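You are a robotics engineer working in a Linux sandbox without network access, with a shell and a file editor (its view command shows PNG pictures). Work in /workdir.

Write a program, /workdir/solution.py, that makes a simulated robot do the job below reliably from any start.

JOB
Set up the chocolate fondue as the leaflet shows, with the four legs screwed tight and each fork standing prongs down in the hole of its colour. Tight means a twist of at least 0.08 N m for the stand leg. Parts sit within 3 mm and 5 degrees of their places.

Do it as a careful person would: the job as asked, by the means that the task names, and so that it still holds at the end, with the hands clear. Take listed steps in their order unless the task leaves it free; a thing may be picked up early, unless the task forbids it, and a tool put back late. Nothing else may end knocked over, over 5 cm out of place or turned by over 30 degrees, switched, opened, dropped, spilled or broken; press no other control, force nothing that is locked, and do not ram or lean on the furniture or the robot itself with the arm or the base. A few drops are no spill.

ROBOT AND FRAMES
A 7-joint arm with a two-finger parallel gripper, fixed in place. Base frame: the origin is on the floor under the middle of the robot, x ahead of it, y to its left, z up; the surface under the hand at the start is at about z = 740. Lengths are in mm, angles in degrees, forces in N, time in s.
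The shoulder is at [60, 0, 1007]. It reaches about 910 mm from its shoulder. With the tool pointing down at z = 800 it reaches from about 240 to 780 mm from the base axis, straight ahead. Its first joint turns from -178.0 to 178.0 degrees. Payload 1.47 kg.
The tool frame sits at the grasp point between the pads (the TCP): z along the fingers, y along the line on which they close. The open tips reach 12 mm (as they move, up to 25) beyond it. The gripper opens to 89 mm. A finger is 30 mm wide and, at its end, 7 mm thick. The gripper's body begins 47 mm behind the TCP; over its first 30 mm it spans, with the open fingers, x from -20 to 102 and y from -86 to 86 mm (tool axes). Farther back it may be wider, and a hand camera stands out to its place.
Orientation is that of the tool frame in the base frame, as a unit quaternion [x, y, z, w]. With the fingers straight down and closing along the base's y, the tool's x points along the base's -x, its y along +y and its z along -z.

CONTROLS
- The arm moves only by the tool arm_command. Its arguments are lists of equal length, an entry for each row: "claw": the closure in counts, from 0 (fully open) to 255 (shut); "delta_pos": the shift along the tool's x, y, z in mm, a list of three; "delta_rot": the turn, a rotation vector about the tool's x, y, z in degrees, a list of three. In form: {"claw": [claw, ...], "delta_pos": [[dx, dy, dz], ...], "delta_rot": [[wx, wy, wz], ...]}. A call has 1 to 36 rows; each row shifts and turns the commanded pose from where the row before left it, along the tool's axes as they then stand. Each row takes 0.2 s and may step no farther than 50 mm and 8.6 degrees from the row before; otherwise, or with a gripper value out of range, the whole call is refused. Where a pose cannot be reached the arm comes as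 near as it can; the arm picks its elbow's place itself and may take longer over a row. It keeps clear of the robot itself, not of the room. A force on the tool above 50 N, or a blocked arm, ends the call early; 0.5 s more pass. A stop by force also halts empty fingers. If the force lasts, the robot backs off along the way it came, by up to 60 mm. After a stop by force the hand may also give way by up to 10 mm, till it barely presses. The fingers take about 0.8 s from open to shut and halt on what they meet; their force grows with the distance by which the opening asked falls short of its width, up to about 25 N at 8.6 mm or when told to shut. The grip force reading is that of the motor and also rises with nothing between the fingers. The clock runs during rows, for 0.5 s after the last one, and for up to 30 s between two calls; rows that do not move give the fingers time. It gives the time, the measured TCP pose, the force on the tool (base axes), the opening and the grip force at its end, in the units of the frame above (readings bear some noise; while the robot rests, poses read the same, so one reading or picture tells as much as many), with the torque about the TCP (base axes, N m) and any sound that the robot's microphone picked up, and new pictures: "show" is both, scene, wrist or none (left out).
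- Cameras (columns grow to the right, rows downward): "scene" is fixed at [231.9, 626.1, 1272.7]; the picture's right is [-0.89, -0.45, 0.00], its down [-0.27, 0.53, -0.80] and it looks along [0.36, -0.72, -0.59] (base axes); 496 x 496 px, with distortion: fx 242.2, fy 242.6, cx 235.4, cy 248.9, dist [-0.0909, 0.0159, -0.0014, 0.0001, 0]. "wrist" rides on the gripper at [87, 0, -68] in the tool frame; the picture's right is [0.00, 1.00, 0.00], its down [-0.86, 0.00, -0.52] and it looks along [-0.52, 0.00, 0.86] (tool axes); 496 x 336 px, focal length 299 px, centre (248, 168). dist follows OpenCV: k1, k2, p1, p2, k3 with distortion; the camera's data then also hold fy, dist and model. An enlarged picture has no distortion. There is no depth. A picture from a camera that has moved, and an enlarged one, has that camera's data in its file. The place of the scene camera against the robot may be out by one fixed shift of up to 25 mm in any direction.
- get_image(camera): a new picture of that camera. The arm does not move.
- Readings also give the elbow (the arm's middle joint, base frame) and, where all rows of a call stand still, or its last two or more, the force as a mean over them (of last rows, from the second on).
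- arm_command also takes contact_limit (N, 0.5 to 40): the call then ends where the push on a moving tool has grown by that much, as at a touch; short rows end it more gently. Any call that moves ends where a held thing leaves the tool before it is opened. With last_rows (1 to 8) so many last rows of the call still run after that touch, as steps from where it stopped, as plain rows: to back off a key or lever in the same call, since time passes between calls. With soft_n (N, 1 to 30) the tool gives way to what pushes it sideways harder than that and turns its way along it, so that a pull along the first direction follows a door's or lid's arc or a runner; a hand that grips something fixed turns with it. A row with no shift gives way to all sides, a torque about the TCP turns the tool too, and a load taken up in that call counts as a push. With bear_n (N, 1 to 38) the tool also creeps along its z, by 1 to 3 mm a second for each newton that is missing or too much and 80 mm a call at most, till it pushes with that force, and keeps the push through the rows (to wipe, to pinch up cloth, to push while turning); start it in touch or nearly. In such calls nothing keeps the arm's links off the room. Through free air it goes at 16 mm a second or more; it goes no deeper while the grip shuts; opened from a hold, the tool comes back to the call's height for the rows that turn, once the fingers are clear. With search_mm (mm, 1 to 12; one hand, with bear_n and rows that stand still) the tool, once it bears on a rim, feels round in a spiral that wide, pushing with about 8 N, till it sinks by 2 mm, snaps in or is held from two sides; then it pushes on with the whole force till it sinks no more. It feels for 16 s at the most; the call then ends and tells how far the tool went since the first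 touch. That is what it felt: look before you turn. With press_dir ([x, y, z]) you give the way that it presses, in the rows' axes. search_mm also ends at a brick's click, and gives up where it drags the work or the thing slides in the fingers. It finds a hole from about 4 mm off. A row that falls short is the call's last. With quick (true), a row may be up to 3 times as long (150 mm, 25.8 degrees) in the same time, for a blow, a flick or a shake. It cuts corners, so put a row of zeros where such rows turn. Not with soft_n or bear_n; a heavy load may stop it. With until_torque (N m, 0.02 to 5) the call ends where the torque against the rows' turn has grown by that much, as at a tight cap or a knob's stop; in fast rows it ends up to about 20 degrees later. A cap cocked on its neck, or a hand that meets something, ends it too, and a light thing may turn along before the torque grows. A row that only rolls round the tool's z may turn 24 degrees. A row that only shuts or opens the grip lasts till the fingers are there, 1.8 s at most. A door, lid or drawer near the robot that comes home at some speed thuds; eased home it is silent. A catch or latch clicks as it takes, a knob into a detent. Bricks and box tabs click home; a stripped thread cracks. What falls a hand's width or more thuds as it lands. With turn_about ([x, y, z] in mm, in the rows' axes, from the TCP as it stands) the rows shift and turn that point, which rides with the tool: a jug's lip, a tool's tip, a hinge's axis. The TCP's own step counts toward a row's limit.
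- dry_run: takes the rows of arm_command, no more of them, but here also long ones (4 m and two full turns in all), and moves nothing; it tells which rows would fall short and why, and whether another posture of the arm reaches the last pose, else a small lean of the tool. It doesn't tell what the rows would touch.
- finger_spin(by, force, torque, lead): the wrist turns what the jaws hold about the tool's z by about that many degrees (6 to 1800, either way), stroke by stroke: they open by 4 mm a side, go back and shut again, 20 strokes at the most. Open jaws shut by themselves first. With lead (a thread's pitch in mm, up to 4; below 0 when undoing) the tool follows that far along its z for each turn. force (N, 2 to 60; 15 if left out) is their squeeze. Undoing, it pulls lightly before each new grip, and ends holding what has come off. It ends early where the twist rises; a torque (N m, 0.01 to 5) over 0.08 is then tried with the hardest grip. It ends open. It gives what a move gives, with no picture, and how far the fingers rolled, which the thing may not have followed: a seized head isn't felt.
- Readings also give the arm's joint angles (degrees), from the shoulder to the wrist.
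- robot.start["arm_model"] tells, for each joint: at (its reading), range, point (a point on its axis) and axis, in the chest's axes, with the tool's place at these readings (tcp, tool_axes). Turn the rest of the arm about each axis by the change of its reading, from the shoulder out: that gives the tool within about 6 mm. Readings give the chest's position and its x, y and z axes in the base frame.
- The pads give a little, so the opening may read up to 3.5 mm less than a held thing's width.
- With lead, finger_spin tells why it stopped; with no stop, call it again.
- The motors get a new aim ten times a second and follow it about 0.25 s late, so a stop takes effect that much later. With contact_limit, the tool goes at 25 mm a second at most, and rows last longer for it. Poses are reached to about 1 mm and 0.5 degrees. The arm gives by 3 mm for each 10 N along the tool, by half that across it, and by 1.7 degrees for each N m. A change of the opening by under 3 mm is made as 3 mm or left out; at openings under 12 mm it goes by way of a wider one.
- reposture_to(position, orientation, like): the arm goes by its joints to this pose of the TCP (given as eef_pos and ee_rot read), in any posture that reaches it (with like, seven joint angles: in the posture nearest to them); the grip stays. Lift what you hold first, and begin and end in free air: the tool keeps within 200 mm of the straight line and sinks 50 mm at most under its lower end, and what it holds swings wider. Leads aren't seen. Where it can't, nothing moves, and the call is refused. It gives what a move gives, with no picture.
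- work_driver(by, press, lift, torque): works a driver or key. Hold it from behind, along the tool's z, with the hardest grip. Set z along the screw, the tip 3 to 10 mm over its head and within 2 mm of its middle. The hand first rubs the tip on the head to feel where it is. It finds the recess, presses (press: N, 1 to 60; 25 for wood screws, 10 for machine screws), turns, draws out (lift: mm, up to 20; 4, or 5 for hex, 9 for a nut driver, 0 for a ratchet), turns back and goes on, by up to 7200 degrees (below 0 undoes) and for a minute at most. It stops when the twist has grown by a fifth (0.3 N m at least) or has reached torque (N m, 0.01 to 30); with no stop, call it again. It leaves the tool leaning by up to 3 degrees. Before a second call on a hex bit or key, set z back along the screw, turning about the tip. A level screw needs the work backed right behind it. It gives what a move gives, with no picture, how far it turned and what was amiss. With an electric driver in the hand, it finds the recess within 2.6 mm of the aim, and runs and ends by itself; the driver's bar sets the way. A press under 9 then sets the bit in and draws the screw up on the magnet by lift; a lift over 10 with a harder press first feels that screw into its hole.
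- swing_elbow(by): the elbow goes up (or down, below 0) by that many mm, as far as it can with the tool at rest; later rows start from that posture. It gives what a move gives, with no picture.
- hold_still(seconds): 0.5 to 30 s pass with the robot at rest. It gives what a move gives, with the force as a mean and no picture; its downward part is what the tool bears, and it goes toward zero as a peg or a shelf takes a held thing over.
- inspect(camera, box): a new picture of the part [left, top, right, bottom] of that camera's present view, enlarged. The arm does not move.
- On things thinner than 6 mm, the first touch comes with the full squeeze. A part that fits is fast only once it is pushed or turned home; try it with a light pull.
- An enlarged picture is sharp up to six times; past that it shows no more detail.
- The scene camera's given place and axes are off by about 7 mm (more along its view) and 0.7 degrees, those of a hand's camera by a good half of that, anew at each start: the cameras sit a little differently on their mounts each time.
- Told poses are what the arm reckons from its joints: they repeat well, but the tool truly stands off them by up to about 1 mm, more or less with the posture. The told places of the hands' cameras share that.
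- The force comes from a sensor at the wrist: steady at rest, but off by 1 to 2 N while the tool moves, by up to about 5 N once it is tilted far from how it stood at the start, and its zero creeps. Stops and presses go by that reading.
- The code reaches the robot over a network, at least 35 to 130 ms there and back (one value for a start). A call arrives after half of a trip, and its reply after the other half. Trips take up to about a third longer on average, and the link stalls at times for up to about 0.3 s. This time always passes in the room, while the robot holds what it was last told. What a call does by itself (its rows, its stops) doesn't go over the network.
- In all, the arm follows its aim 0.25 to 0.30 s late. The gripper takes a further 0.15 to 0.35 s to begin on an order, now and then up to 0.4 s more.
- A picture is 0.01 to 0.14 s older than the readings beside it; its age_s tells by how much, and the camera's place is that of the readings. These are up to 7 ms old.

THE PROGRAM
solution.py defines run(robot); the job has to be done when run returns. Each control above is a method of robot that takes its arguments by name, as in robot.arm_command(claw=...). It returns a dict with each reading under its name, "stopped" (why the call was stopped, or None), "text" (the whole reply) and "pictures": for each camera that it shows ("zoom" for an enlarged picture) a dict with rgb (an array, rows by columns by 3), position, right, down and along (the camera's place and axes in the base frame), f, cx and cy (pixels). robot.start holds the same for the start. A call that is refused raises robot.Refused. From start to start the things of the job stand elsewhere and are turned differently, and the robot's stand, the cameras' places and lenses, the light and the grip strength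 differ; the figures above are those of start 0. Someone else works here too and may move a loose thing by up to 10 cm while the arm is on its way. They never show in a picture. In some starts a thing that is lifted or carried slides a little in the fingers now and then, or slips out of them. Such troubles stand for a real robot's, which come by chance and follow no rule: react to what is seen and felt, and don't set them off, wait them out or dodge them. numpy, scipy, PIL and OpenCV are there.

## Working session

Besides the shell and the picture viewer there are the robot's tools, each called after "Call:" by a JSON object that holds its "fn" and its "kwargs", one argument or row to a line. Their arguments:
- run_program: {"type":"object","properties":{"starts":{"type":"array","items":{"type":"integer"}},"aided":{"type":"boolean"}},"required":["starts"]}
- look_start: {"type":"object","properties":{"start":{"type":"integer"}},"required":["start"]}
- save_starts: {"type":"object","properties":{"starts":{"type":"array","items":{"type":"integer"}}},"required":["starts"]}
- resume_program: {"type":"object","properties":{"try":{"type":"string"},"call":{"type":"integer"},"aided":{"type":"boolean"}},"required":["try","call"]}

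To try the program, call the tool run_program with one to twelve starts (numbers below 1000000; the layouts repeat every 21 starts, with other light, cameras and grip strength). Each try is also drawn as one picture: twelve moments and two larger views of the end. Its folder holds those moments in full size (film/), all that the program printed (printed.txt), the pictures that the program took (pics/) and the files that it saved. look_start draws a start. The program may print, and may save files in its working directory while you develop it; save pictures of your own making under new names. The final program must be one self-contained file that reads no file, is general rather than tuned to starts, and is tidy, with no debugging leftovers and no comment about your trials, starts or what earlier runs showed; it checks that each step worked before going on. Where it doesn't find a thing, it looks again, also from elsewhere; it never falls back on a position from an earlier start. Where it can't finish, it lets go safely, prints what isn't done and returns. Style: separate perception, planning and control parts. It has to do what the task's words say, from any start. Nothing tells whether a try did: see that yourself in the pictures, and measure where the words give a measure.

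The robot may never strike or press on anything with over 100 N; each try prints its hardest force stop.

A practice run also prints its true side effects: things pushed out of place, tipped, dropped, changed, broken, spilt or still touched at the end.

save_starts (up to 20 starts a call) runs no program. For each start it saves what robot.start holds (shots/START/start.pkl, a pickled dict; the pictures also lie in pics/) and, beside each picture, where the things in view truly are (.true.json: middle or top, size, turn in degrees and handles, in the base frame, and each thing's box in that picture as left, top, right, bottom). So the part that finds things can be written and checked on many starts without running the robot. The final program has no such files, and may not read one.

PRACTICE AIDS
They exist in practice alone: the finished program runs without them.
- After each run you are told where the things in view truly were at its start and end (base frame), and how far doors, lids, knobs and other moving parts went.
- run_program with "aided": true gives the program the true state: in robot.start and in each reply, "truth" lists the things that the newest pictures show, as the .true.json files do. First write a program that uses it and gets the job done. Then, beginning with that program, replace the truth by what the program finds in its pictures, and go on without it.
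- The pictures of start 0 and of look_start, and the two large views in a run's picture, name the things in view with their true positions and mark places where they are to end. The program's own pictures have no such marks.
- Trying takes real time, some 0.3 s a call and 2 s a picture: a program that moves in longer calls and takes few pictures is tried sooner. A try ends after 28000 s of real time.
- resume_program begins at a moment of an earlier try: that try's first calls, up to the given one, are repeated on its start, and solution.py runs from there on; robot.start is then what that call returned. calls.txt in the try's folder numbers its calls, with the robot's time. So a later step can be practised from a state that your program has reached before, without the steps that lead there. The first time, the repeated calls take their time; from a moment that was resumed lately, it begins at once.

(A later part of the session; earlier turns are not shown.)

Call:
{"fn": "run_program", "kwargs": {
  "starts": [123,124,152,153,154,1001,1002,1003,1004,3003,3004,3005],
  "aided": true
}}

```text
start 123: the program ran to its end; ended at 3364 s after 1555 calls; force stops 0; side effects: none; picture: runs/025_start123/film.png
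truly, at the start (base frame, mm): fondue board middle [635.0, 80.0, 782.0], turned -90.0 degrees; tea light holder middle [378.0, 221.0, 748.0], turned 112.0 degrees; tea light middle [376.0, 435.0, 749.0], turned 74.0 degrees; pot ring middle [500.0, -190.0, 747.0], turned -70.0 degrees; fondue pot middle [665.0, -218.0, 771.0], turned 0.0 degrees; fondue pot lid middle [413.0, -12.0, 760.0], turned -108.0 degrees; dipping dish middle [473.0, 175.0, 756.0], turned -61.0 degrees; dipping dish middle [426.0, 326.0, 756.0], turned 119.0 degrees; dipping dish middle [411.0, 567.0, 756.0], turned -83.0 degrees; dipping dish middle [697.0, 558.0, 756.0], turned 71.0 degrees; fondue fork middle [643.0, 368.0, 764.0], turned -97.0 degrees; fondue fork middle [656.0, 481.0, 764.0], turned -97.0 degrees; fondue fork middle [634.0, 292.0, 764.0], turned -97.0 degrees; fondue fork middle [647.0, 406.0, 764.0], turned -97.0 degrees; fondue fork middle [638.0, 330.0, 764.0], turned -97.0 degrees; fondue fork middle [651.0, 443.0, 764.0], turned -97.0 degrees
truly, at the end (base frame, mm): fondue board middle [634.0, 80.0, 782.0], turned -90.0 degrees; pot ring middle [633.0, 80.0, 839.0], turned 0.0 degrees; fondue pot middle [601.0, 82.0, 861.0], turned -92.0 degrees; fondue pot lid middle [634.0, 82.0, 906.0], turned -104.0 degrees; dipping dish middle [652.0, 207.0, 772.0], turned -63.0 degrees; dipping dish middle [651.0, -46.0, 772.0], turned 74.0 degrees; dipping dish middle [581.0, 205.0, 772.0], turned -160.0 degrees; dipping dish middle [581.0, -46.0, 772.0], turned 6.0 degrees; fondue fork middle [708.0, 234.0, 849.0], turned -111.0 degrees; fondue fork middle [730.0, 278.0, 759.0], turned 13.0 degrees; fondue fork middle [709.0, 160.0, 849.0], turned -121.0 degrees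; fondue fork middle [708.0, -1.0, 849.0], turned -20.0 degrees; fondue fork middle [705.0, -39.0, 849.0], turned -3.0 degrees; fondue fork middle [708.0, -70.0, 849.0], turned -36.0 degrees; stand leg middle [594.0, 120.0, 802.0], turned -161.0 degrees; stand leg middle [674.0, 120.0, 802.0], turned 12.0 degrees
Not done: the middle left fork (there is no room to take it)

start 124: the program ran to its end; ended at 2164 s after 1122 calls; force stops 0; side effects: none; picture: runs/025_start124/film.png
truly, at the start (base frame, mm): fondue board middle [500.0, 403.0, 782.0], turned -45.0 degrees; tea light holder middle [326.0, 222.0, 748.0], turned 96.0 degrees; tea light middle [366.0, 142.0, 749.0], turned -137.0 degrees; pot ring middle [606.0, 121.0, 747.0], turned -30.0 degrees; fondue pot middle [725.0, 236.0, 771.0], turned 43.0 degrees; fondue pot lid middle [462.0, 188.0, 760.0], turned -135.0 degrees; dipping dish middle [326.0, 368.0, 756.0], turned 116.0 degrees; dipping dish middle [67.0, 548.0, 756.0], turned -158.0 degrees; dipping dish middle [117.0, 452.0, 756.0], turned 27.0 degrees; dipping dish middle [248.0, 313.0, 756.0], turned 89.0 degrees; fondue fork middle [288.0, 624.0, 764.0], turned -47.0 degrees; fondue fork middle [209.0, 707.0, 764.0], turned -47.0 degrees; fondue fork middle [340.0, 569.0, 764.0], turned -47.0 degrees; fondue fork middle [262.0, 652.0, 764.0], turned -47.0 degrees; fondue fork middle [314.0, 597.0, 764.0], turned -47.0 degrees; fondue fork middle [235.0, 680.0, 764.0], turned -47.0 degrees
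truly, at the end (base frame, mm): fondue board middle [499.0, 402.0, 782.0], turned -45.0 degrees; pot ring middle [499.0, 402.0, 839.0], turned -45.0 degrees; fondue pot middle [476.0, 379.0, 861.0], turned -46.0 degrees; fondue pot lid middle [500.0, 400.0, 906.0], turned -119.0 degrees; dipping dish middle [601.0, 326.0, 772.0], turned 89.0 degrees; dipping dish middle [550.0, 275.0, 772.0], turned 141.0 degrees; dipping dish middle [372.0, 454.0, 772.0], turned -3.0 degrees; dipping dish middle [422.0, 504.0, 772.0], turned 86.0 degrees; fondue fork middle [446.0, 561.0, 849.0], turned -96.0 degrees; fondue fork middle [464.0, 538.0, 849.0], turned -111.0 degrees; fondue fork middle [487.0, 514.0, 849.0], turned -96.0 degrees; fondue fork middle [611.0, 391.0, 849.0], turned 26.0 degrees; fondue fork middle [634.0, 371.0, 849.0], turned 9.0 degrees; fondue fork middle [659.0, 343.0, 849.0], turned 12.0 degrees; stand leg middle [499.0, 459.0, 802.0], turned 45.0 degrees

start 152: the program ran to its end; ended at 2420 s after 1255 calls; force stops 0; side effects: none; picture: runs/025_start152/film.png
truly, at the start (base frame, mm): fondue board middle [417.0, 506.0, 782.0], turned -46.0 degrees; tea light holder middle [345.0, 386.0, 748.0], turned -45.0 degrees; tea light middle [66.0, 446.0, 749.0], turned 144.0 degrees; pot ring middle [425.0, 160.0, 747.0], turned 126.0 degrees; fondue pot middle [627.0, 317.0, 771.0], turned 36.0 degrees; fondue pot lid middle [294.0, 241.0, 760.0], turned 136.0 degrees; dipping dish middle [200.0, 382.0, 756.0], turned 77.0 degrees; dipping dish middle [-99.0, 637.0, 756.0], turned 6.0 degrees; dipping dish middle [97.0, 525.0, 756.0], turned -153.0 degrees; dipping dish middle [-1.0, 576.0, 756.0], turned 141.0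 degrees; fondue fork middle [161.0, 666.0, 764.0], turned -50.0 degrees; fondue fork middle [87.0, 753.0, 764.0], turned -50.0 degrees; fondue fork middle [210.0, 608.0, 764.0], turned -50.0 degrees; fondue fork middle [136.0, 695.0, 764.0], turned -50.0 degrees; fondue fork middle [185.0, 637.0, 764.0], turned -50.0 degrees; fondue fork middle [112.0, 724.0, 764.0], turned -50.0 degrees
truly, at the end (base frame, mm): fondue board middle [416.0, 505.0, 782.0], turned -46.0 degrees; pot ring middle [416.0, 505.0, 839.0], turned 134.0 degrees; fondue pot middle [394.0, 481.0, 861.0], turned -44.0 degrees; fondue pot lid middle [417.0, 503.0, 906.0], turned 157.0 degrees; dipping dish middle [342.0, 608.0, 772.0], turned 77.0 degrees; dipping dish middle [464.0, 377.0, 772.0], turned -55.0 degrees; dipping dish middle [515.0, 426.0, 772.0], turned 159.0 degrees; dipping dish middle [290.0, 560.0, 772.0], turned 109.0 degrees; fondue fork middle [363.0, 665.0, 849.0], turned -54.0 degrees; fondue fork middle [390.0, 642.0, 849.0], turned -82.0 degrees; fondue fork middle [414.0, 617.0, 849.0], turned -79.0 degrees; fondue fork middle [525.0, 498.0, 849.0], turned 27.0 degrees; fondue fork middle [551.0, 473.0, 849.0], turned -28.0 degrees; fondue fork middle [575.0, 442.0, 849.0], turned -160.0 degrees; stand leg middle [417.0, 562.0, 802.0], turned -122.0 degrees

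start 153: the program ran to its end; ended at 2728 s after 1401 calls; force stops 0; side effects: none; picture: runs/025_start153/film.png
truly, at the start (base frame, mm): fondue board middle [463.0, 435.0, 782.0], turned -45.0 degrees; tea light holder middle [308.0, 395.0, 748.0], turned 54.0 degrees; tea light middle [154.0, 349.0, 749.0], turned 102.0 degrees; pot ring middle [530.0, 92.0, 747.0], turned 53.0 degrees; fondue pot middle [755.0, 317.0, 771.0], turned 15.0 degrees; fondue pot lid middle [385.0, 204.0, 760.0], turned -133.0 degrees; dipping dish middle [33.0, 495.0, 756.0], turned 77.0 degrees; dipping dish middle [175.0, 475.0, 756.0], turned -58.0 degrees; dipping dish middle [270.0, 303.0, 756.0], turned -178.0 degrees; dipping dish middle [-26.0, 582.0, 756.0], turned -93.0 degrees; fondue fork middle [214.0, 620.0, 764.0], turned -31.0 degrees; fondue fork middle [116.0, 679.0, 764.0], turned -31.0 degrees; fondue fork middle [279.0, 581.0, 764.0], turned -31.0 degrees; fondue fork middle [181.0, 640.0, 764.0], turned -31.0 degrees; fondue fork middle [246.0, 600.0, 764.0], turned -31.0 degrees; fondue fork middle [149.0, 659.0, 764.0], turned -31.0 degrees
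truly, at the end (base frame, mm): fondue board middle [462.0, 434.0, 782.0], turned -45.0 degrees; pot ring middle [463.0, 434.0, 839.0], turned 45.0 degrees; fondue pot middle [441.0, 409.0, 861.0], turned -42.0 degrees; fondue pot lid middle [464.0, 434.0, 906.0], turned -116.0 degrees; dipping dish middle [336.0, 487.0, 772.0], turned 46.0 degrees; dipping dish middle [563.0, 357.0, 772.0], turned -105.0 degrees; dipping dish middle [385.0, 536.0, 772.0], turned -175.0 degrees; dipping dish middle [514.0, 308.0, 772.0], turned -153.0 degrees; fondue fork middle [406.0, 596.0, 849.0], turned -79.0 degrees; fondue fork middle [427.0, 570.0, 849.0], turned -94.0 degrees; fondue fork middle [458.0, 545.0, 849.0], turned -96.0 degrees; fondue fork middle [570.0, 428.0, 849.0], turned 29.0 degrees; fondue fork middle [596.0, 399.0, 849.0], turned 116.0 degrees; fondue fork middle [620.0, 382.0, 849.0], turned 27.0 degrees; stand leg middle [406.0, 434.0, 802.0], turned 106.0 degrees; stand leg middle [519.0, 434.0, 802.0], turned 76.0 degrees

start 154: the program ran to its end; ended at 2375 s after 1227 calls; force stops 0; side effects: none; picture: runs/025_start154/film.png
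truly, at the start (base frame, mm): fondue board middle [648.0, 91.0, 782.0], turned -90.0 degrees; tea light holder middle [417.0, 129.0, 748.0], turned -67.0 degrees; tea light middle [510.0, 125.0, 749.0], turned -56.0 degrees; pot ring middle [477.0, -199.0, 747.0], turned 180.0 degrees; fondue pot middle [689.0, -206.0, 771.0], turned 156.0 degrees; fondue pot lid middle [441.0, -1.0, 760.0], turned 148.0 degrees; dipping dish middle [419.0, 420.0, 756.0], turned 19.0 degrees; dipping dish middle [509.0, 227.0, 756.0], turned -79.0 degrees; dipping dish middle [400.0, 225.0, 756.0], turned -109.0 degrees; dipping dish middle [497.0, 505.0, 756.0], turned 95.0 degrees; fondue fork middle [634.0, 400.0, 764.0], turned -90.0 degrees; fondue fork middle [633.0, 514.0, 764.0], turned -90.0 degrees; fondue fork middle [634.0, 324.0, 764.0], turned -90.0 degrees; fondue fork middle [633.0, 438.0, 764.0], turned -90.0 degrees; fondue fork middle [634.0, 362.0, 764.0], turned -90.0 degrees; fondue fork middle [633.0, 476.0, 764.0], turned -90.0 degrees
truly, at the end (base frame, mm): fondue board middle [643.0, 90.0, 782.0], turned -89.0 degrees; tea light holder middle [644.0, 90.0, 764.0], turned -81.0 degrees; tea light middle [644.0, 90.0, 772.0], turned -69.0 degrees; pot ring middle [643.0, 90.0, 839.0], turned -179.0 degrees; fondue pot middle [610.0, 86.0, 861.0], turned -85.0 degrees; fondue pot lid middle [642.0, 88.0, 906.0], turned 169.0 degrees; dipping dish middle [588.0, 216.0, 772.0], turned -10.0 degrees; dipping dish middle [662.0, -35.0, 772.0], turned -110.0 degrees; dipping dish middle [659.0, 217.0, 772.0], turned -122.0 degrees; dipping dish middle [593.0, -37.0, 772.0], turned -9.0 degrees; fondue fork middle [711.0, 246.0, 849.0], turned -122.0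 degrees; fondue fork middle [716.0, 206.0, 849.0], turned -154.0 degrees; fondue fork middle [717.0, 173.0, 849.0], turned -138.0 degrees; fondue fork middle [717.0, 7.0, 849.0], turned -32.0 degrees; fondue fork middle [718.0, -27.0, 849.0], turned -1.0 degrees; fondue fork middle [717.0, -63.0, 849.0], turned -34.0 degrees

start 1001: the program ran to its end; ended at 2046 s after 1378 calls; force stops 0; side effects: none; picture: runs/025_start1001/film.png
truly, at the start (base frame, mm): fondue board middle [428.0, 470.0, 782.0], turned -45.0 degrees; tea light holder middle [215.0, 363.0, 748.0], turned 124.0 degrees; tea light middle [306.0, 336.0, 749.0], turned -25.0 degrees; pot ring middle [526.0, 181.0, 747.0], turned -55.0 degrees; fondue pot middle [647.0, 293.0, 771.0], turned 45.0 degrees; fondue pot lid middle [369.0, 249.0, 760.0], turned -133.0 degrees; dipping dish middle [240.0, 280.0, 756.0], turned -145.0 degrees; dipping dish middle [153.0, 521.0, 756.0], turned 45.0 degrees; dipping dish middle [180.0, 441.0, 756.0], turned 144.0 degrees; dipping dish middle [27.0, 514.0, 756.0], turned -120.0 degrees; fondue fork middle [207.0, 659.0, 764.0], turned -44.0 degrees; fondue fork middle [125.0, 738.0, 764.0], turned -44.0 degrees; fondue fork middle [262.0, 606.0, 764.0], turned -44.0 degrees; fondue fork middle [180.0, 685.0, 764.0], turned -44.0 degrees; fondue fork middle [235.0, 632.0, 764.0], turned -44.0 degrees; fondue fork middle [153.0, 711.0, 764.0], turned -44.0 degrees
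truly, at the end (base frame, mm): fondue board middle [427.0, 470.0, 782.0], turned -45.0 degrees; tea light holder middle [426.0, 470.0, 764.0], turned 15.0 degrees; tea light middle [426.0, 471.0, 772.0], turned -21.0 degrees; pot ring middle [389.0, 373.0, 760.0], turned -54.0 degrees; fondue pot middle [647.0, 293.0, 771.0], turned 45.0 degrees; fondue pot lid middle [369.0, 249.0, 760.0], turned -133.0 degrees; dipping dish middle [350.0, 571.0, 772.0], turned -147.0 degrees; dipping dish middle [479.0, 344.0, 772.0], turned -35.0 degrees; dipping dish middle [528.0, 393.0, 772.0], turned 112.0 degrees; dipping dish middle [301.0, 522.0, 772.0], turned -175.0 degrees; fondue fork middle [207.0, 659.0, 764.0], turned -44.0 degrees; fondue fork middle [125.0, 738.0, 764.0], turned -44.0 degrees; fondue fork middle [262.0, 606.0, 764.0], turned -44.0 degrees; fondue fork middle [180.0, 685.0, 764.0], turned -44.0 degrees; fondue fork middle [235.0, 632.0, 764.0], turned -44.0 degrees; fondue fork middle [153.0, 711.0, 764.0], turned -44.0 degrees

start 1002: the program ran to its end; ended at 2347 s after 1656 calls; force stops 0; side effects: none; picture: runs/025_start1002/film.png
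truly, at the start (base frame, mm): fondue board middle [634.0, 91.0, 782.0], turned -92.0 degrees; tea light holder middle [485.0, 200.0, 748.0], turned 70.0 degrees; tea light middle [401.0, 211.0, 749.0], turned -173.0 degrees; pot ring middle [416.0, -213.0, 747.0], turned 80.0 degrees; fondue pot middle [594.0, -199.0, 771.0], turned 2.0 degrees; fondue pot lid middle [443.0, 61.0, 760.0], turned 156.0 degrees; dipping dish middle [388.0, 319.0, 756.0], turned 23.0 degrees; dipping dish middle [507.0, 419.0, 756.0], turned 92.0 degrees; dipping dish middle [412.0, 445.0, 756.0], turned 171.0 degrees; dipping dish middle [500.0, 319.0, 756.0], turned 159.0 degrees; fondue fork middle [639.0, 380.0, 764.0], turned -90.0 degrees; fondue fork middle [640.0, 494.0, 764.0], turned -90.0 degrees; fondue fork middle [639.0, 304.0, 764.0], turned -90.0 degrees; fondue fork middle [640.0, 418.0, 764.0], turned -90.0 degrees; fondue fork middle [639.0, 342.0, 764.0], turned -90.0 degrees; fondue fork middle [640.0, 456.0, 764.0], turned -90.0 degrees
truly, at the end (base frame, mm): fondue board middle [634.0, 91.0, 782.0], turned -92.0 degrees; tea light holder middle [634.0, 92.0, 764.0], turned 54.0 degrees; pot ring middle [564.0, 105.0, 763.0], turned 86.0 degrees; fondue pot middle [594.0, -199.0, 771.0], turned 2.0 degrees; fondue pot lid middle [418.0, 182.0, 760.0], turned -178.0 degrees; dipping dish middle [656.0, 217.0, 772.0], turned -11.0 degrees; dipping dish middle [577.0, -34.0, 772.0], turned 42.0 degrees; dipping dish middle [586.0, 220.0, 772.0], turned 136.0 degrees; dipping dish middle [647.0, -36.0, 772.0], turned 122.0 degrees; fondue fork middle [639.0, 380.0, 764.0], turned -90.0 degrees; fondue fork middle [640.0, 494.0, 764.0], turned -90.0 degrees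; fondue fork middle [639.0, 304.0, 764.0], turned -90.0 degrees; fondue fork middle [640.0, 418.0, 764.0], turned -90.0 degrees; fondue fork middle [639.0, 342.0, 764.0], turned -90.0 degrees; fondue fork middle [640.0, 456.0, 764.0], turned -90.0 degrees; stand leg middle [703.0, -321.0, 749.0], turned 1.0 degrees

start 1003: the program ran to its end; ended at 2086 s after 1435 calls; force stops 0; side effects: none; picture: runs/025_start1003/film.png
truly, at the start (base frame, mm): fondue board middle [523.0, 386.0, 782.0], turned -44.0 degrees; tea light holder middle [350.0, 361.0, 748.0], turned -141.0 degrees; tea light middle [218.0, 504.0, 749.0], turned -142.0 degrees; pot ring middle [531.0, 47.0, 747.0], turned -138.0 degrees; fondue pot middle [858.0, 220.0, 771.0], turned 132.0 degrees; fondue pot lid middle [444.0, 167.0, 760.0], turned -140.0 degrees; dipping dish middle [347.0, 246.0, 756.0], turned -49.0 degrees; dipping dish middle [248.0, 307.0, 756.0], turned 6.0 degrees; dipping dish middle [192.0, 383.0, 756.0], turned 64.0 degrees; dipping dish middle [111.0, 530.0, 756.0], turned 54.0 degrees; fondue fork middle [281.0, 620.0, 764.0], turned -32.0 degrees; fondue fork middle [184.0, 680.0, 764.0], turned -32.0 degrees; fondue fork middle [345.0, 580.0, 764.0], turned -32.0 degrees; fondue fork middle [248.0, 640.0, 764.0], turned -32.0 degrees; fondue fork middle [313.0, 600.0, 764.0], turned -32.0 degrees; fondue fork middle [216.0, 660.0, 764.0], turned -32.0 degrees
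truly, at the end (base frame, mm): fondue board middle [523.0, 386.0, 782.0], turned -44.0 degrees; tea light holder middle [523.0, 387.0, 764.0], turned -138.0 degrees; tea light middle [523.0, 388.0, 772.0], turned -152.0 degrees; pot ring middle [239.0, 424.0, 747.0], turned -83.0 degrees; fondue pot middle [858.0, 220.0, 771.0], turned 132.0 degrees; fondue pot lid middle [444.0, 167.0, 760.0], turned -140.0 degrees; dipping dish middle [626.0, 312.0, 772.0], turned -68.0 degrees; dipping dish middle [444.0, 486.0, 772.0], turned -8.0 degrees; dipping dish middle [396.0, 436.0, 772.0], turned 58.0 degrees; dipping dish middle [578.0, 261.0, 772.0], turned 19.0 degrees; fondue fork middle [281.0, 620.0, 764.0], turned -32.0 degrees; fondue fork middle [184.0, 680.0, 764.0], turned -32.0 degrees; fondue fork middle [345.0, 580.0, 764.0], turned -32.0 degrees; fondue fork middle [248.0, 640.0, 764.0], turned -32.0 degrees; fondue fork middle [313.0, 600.0, 764.0], turned -32.0 degrees; fondue fork middle [216.0, 660.0, 764.0], turned -32.0 degrees

start 1004: the program ran to its end; ended at 2116 s after 1405 calls; force stops 0; side effects: none; picture: runs/025_start1004/film.png
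truly, at the start (base frame, mm): fondue board middle [652.0, -27.0, 782.0], turned -90.0 degrees; tea light holder middle [476.0, 102.0, 748.0], turned 151.0 degrees; tea light middle [366.0, 132.0, 749.0], turned -124.0 degrees; pot ring middle [484.0, -311.0, 747.0], turned 38.0 degrees; fondue pot middle [658.0, -310.0, 771.0], turned -5.0 degrees; fondue pot lid middle [434.0, -119.0, 760.0], turned 44.0 degrees; dipping dish middle [397.0, 443.0, 756.0], turned -69.0 degrees; dipping dish middle [483.0, 245.0, 756.0], turned 102.0 degrees; dipping dish middle [414.0, 10.0, 756.0], turned -3.0 degrees; dipping dish middle [403.0, 329.0, 756.0], turned 80.0 degrees; fondue fork middle [619.0, 285.0, 764.0], turned -81.0 degrees; fondue fork middle [602.0, 398.0, 764.0], turned -81.0 degrees; fondue fork middle [630.0, 210.0, 764.0], turned -81.0 degrees; fondue fork middle [613.0, 323.0, 764.0], turned -81.0 degrees; fondue fork middle [625.0, 248.0, 764.0], turned -81.0 degrees; fondue fork middle [608.0, 360.0, 764.0], turned -81.0 degrees
truly, at the end (base frame, mm): fondue board middle [650.0, -28.0, 782.0], turned -90.0 degrees; pot ring middle [446.0, -270.0, 747.0], turned 37.0 degrees; fondue pot middle [658.0, -310.0, 771.0], turned -5.0 degrees; fondue pot lid middle [662.0, -20.0, 801.0], turned 53.0 degrees; dipping dish middle [597.0, -154.0, 772.0], turned -81.0 degrees; dipping dish middle [599.0, 99.0, 772.0], turned 78.0 degrees; dipping dish middle [669.0, 98.0, 772.0], turned -19.0 degrees; dipping dish middle [667.0, -153.0, 772.0], turned 11.0 degrees; fondue fork middle [619.0, 285.0, 764.0], turned -81.0 degrees; fondue fork middle [602.0, 398.0, 764.0], turned -81.0 degrees; fondue fork middle [630.0, 210.0, 764.0], turned -81.0 degrees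; fondue fork middle [613.0, 323.0, 764.0], turned -81.0 degrees; fondue fork middle [625.0, 248.0, 764.0], turned -81.0 degrees; fondue fork middle [608.0, 360.0, 764.0], turned -81.0 degrees; stand leg middle [582.0, -444.0, 749.0], turned 7.0 degrees; stand leg middle [457.0, -450.0, 749.0], turned 22.0 degrees

start 3003: the program ran to its end; ended at 3422 s after 2048 calls; force stops 4, the hardest at 66 N; side effects: none; picture: runs/025_start3003/film.png
truly, at the start (base frame, mm): fondue board middle [635.0, -20.0, 782.0], turned -90.0 degrees; tea light holder middle [471.0, 9.0, 748.0], turned 108.0 degrees; tea light middle [447.0, 95.0, 749.0], turned 156.0 degrees; pot ring middle [458.0, -299.0, 747.0], turned -59.0 degrees; fondue pot middle [665.0, -317.0, 771.0], turned 0.0 degrees; fondue pot lid middle [415.0, -127.0, 760.0], turned 171.0 degrees; dipping dish middle [371.0, 141.0, 756.0], turned 14.0 degrees; dipping dish middle [386.0, 432.0, 756.0], turned 86.0 degrees; dipping dish middle [491.0, 262.0, 756.0], turned -96.0 degrees; dipping dish middle [494.0, 344.0, 756.0], turned 156.0 degrees; fondue fork middle [655.0, 272.0, 764.0], turned -92.0 degrees; fondue fork middle [659.0, 386.0, 764.0], turned -92.0 degrees; fondue fork middle [653.0, 196.0, 764.0], turned -92.0 degrees; fondue fork middle [657.0, 310.0, 764.0], turned -92.0 degrees; fondue fork middle [654.0, 234.0, 764.0], turned -92.0 degrees; fondue fork middle [658.0, 348.0, 764.0], turned -92.0 degrees
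truly, at the end (base frame, mm): fondue board middle [445.0, -316.0, 782.0], turned -133.0 degrees; tea light holder middle [471.0, 9.0, 748.0], turned 108.0 degrees; tea light middle [447.0, 95.0, 749.0], turned 156.0 degrees; pot ring middle [407.0, -326.0, 780.0], turned -37.0 degrees; fondue pot middle [358.0, -161.0, 771.0], turned -98.0 degrees; dipping dish middle [371.0, 141.0, 756.0], turned 14.0 degrees; dipping dish middle [386.0, 432.0, 756.0], turned 86.0 degrees; dipping dish middle [491.0, 262.0, 756.0], turned -96.0 degrees; dipping dish middle [494.0, 344.0, 756.0], turned 156.0 degrees; fondue fork middle [655.0, 272.0, 764.0], turned -92.0 degrees; fondue fork middle [659.0, 386.0, 764.0], turned -92.0 degrees; fondue fork middle [653.0, 196.0, 764.0], turned -92.0 degrees; fondue fork middle [657.0, 310.0, 764.0], turned -92.0 degrees; fondue fork middle [654.0, 234.0, 764.0], turned -92.0 degrees; fondue fork middle [658.0, 348.0, 764.0], turned -92.0 degrees; stand leg middle [610.0, 30.0, 749.0], turned 102.0 degrees

start 3004: the program ran to its end; ended at 2101 s after 1322 calls; force stops 0; side effects: none; picture: runs/025_start3004/film.png
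truly, at the start (base frame, mm): fondue board middle [538.0, 344.0, 782.0], turned -46.0 degrees; tea light holder middle [357.0, 166.0, 748.0], turned 67.0 degrees; tea light middle [270.0, 250.0, 749.0], turned 145.0 degrees; pot ring middle [591.0, -7.0, 747.0], turned 36.0 degrees; fondue pot middle [799.0, 185.0, 771.0], turned 140.0 degrees; fondue pot lid middle [477.0, 128.0, 760.0], turned -54.0 degrees; dipping dish middle [375.0, 274.0, 756.0], turned -170.0 degrees; dipping dish middle [312.0, 342.0, 756.0], turned 36.0 degrees; dipping dish middle [223.0, 470.0, 756.0], turned 80.0 degrees; dipping dish middle [102.0, 461.0, 756.0], turned 131.0 degrees; fondue fork middle [341.0, 555.0, 764.0], turned -43.0 degrees; fondue fork middle [257.0, 633.0, 764.0], turned -43.0 degrees; fondue fork middle [397.0, 504.0, 764.0], turned -43.0 degrees; fondue fork middle [313.0, 581.0, 764.0], turned -43.0 degrees; fondue fork middle [369.0, 530.0, 764.0], turned -43.0 degrees; fondue fork middle [285.0, 607.0, 764.0], turned -43.0 degrees
truly, at the end (base frame, mm): fondue board middle [538.0, 344.0, 782.0], turned -46.0 degrees; tea light holder middle [357.0, 166.0, 748.0], turned 67.0 degrees; tea light middle [270.0, 250.0, 749.0], turned 145.0 degrees; pot ring middle [483.0, 233.0, 760.0], turned 42.0 degrees; fondue pot middle [500.0, 24.0, 771.0], turned -147.0 degrees; fondue pot lid middle [530.0, 339.0, 783.0], turned -31.0 degrees; dipping dish middle [375.0, 274.0, 756.0], turned -170.0 degrees; dipping dish middle [312.0, 342.0, 756.0], turned 36.0 degrees; dipping dish middle [223.0, 470.0, 756.0], turned 80.0 degrees; dipping dish middle [102.0, 461.0, 756.0], turned 131.0 degrees; fondue fork middle [341.0, 555.0, 764.0], turned -43.0 degrees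; fondue fork middle [257.0, 633.0, 764.0], turned -43.0 degrees; fondue fork middle [397.0, 504.0, 764.0], turned -43.0 degrees; fondue fork middle [313.0, 581.0, 764.0], turned -43.0 degrees; fondue fork middle [369.0, 530.0, 764.0], turned -43.0 degrees; fondue fork middle [285.0, 607.0, 764.0], turned -43.0 degrees

start 3005: the program ran to its end; ended at 3828 s after 2153 calls; force stops 0; side effects: none; picture: runs/025_start3005/film.png
truly, at the start (base frame, mm): fondue board middle [654.0, 31.0, 782.0], turned -91.0 degrees; tea light holder middle [379.0, 26.0, 748.0], turned 50.0 degrees; tea light middle [493.0, 223.0, 749.0], turned 105.0 degrees; pot ring middle [404.0, -263.0, 747.0], turned -110.0 degrees; fondue pot middle [691.0, -259.0, 771.0], turned 130.0 degrees; fondue pot lid middle [423.0, -98.0, 760.0], turned -174.0 degrees; dipping dish middle [360.0, 358.0, 756.0], turned 139.0 degrees; dipping dish middle [469.0, 42.0, 756.0], turned -47.0 degrees; dipping dish middle [455.0, 302.0, 756.0], turned 165.0 degrees; dipping dish middle [428.0, 515.0, 756.0], turned -96.0 degrees; fondue fork middle [637.0, 354.0, 764.0], turned -84.0 degrees; fondue fork middle [626.0, 468.0, 764.0], turned -84.0 degrees; fondue fork middle [645.0, 278.0, 764.0], turned -84.0 degrees; fondue fork middle [634.0, 392.0, 764.0], turned -84.0 degrees; fondue fork middle [641.0, 316.0, 764.0], turned -84.0 degrees; fondue fork middle [630.0, 430.0, 764.0], turned -84.0 degrees
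truly, at the end (base frame, mm): fondue board middle [654.0, 31.0, 782.0], turned -91.0 degrees; tea light holder middle [379.0, 26.0, 748.0], turned 50.0 degrees; tea light middle [493.0, 223.0, 749.0], turned 105.0 degrees; pot ring middle [575.0, 18.0, 766.0], turned -93.0 degrees; fondue pot middle [468.0, -26.0, 771.0], turned -139.0 degrees; fondue pot lid middle [652.0, 31.0, 783.0], turned -162.0 degrees; dipping dish middle [360.0, 358.0, 756.0], turned 139.0 degrees; dipping dish middle [469.0, 42.0, 756.0], turned -47.0 degrees; dipping dish middle [455.0, 302.0, 756.0], turned 165.0 degrees; dipping dish middle [428.0, 515.0, 756.0], turned -96.0 degrees; fondue fork middle [637.0, 354.0, 764.0], turned -84.0 degrees; fondue fork middle [626.0, 468.0, 764.0], turned -84.0 degrees; fondue fork middle [645.0, 278.0, 764.0], turned -84.0 degrees; fondue fork middle [634.0, 392.0, 764.0], turned -84.0 degrees; fondue fork middle [641.0, 316.0, 764.0], turned -84.0 degrees; fondue fork middle [630.0, 430.0, 764.0], turned -84.0 degrees
```

```bash
cd /workdir && ls && wc -l src/*.py && ls runs/025
```

```text
bm.py
build.py
cal.pkl
cal0.py
cal007.npy
cal7.pkl
cases.py
dev.py
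dimfit.py
dr.sh
e1.py
e2.py
e3.py
e4.py
e5.py
e6.py
e7.py
e8.py
e9.py
ed.py
f0.bak
found0.pkl
found1.pkl
found10.pkl
gv.py
kin.py
kin0.py
ksim.py
lay.py
lg.sh
lib0.py
log.txt
meas.py
mont.py
mos.py
o1.txt
o2.txt
off.py
p.py
par.sh
pics
runs
sheet.py
shots
sol.py
solution.py
src
src_bak6
start0
sv.py
t1.py
t10.py
t11.py
t12.py
t13.py
t14.py
t15.py
t16.py
t17.py
t18.py
t19.py
t2.py
t20.py
t21.py
t22.py
t23.py
t24.py
t25.py
t26.py
t27.py
t28.py
t29.py
t3.py
t30.py
t31.py
t32.py
t33.py
t34.py
t35.py
t36.py
t37.py
t38.py
t39.py
t4.py
t40.py
t41.py
t42.py
t43.py
t44.py
t45.py
t46.py
t47.py
t48.py
t49.py
t5.py
t50.py
t6.py
t7.py
t8.py
t9.py
tr.sh
undefined.py
v
   142 src/00_base.py
    58 src/10_dims.py
   298 src/20_vision.py
   361 src/22_parts.py
   299 src/25_board.py
   163 src/27_strays.py
   101 src/30_kin.py
   251 src/35_plan.py
   269 src/37_grasp.py
   124 src/38_seats.py
   128 src/40_arm.py
   239 src/45_eyes.py
   162 src/50_hands.py
   145 src/60_job.py
  2740 totalls: cannot access 'runs/025': No such file or directory
```

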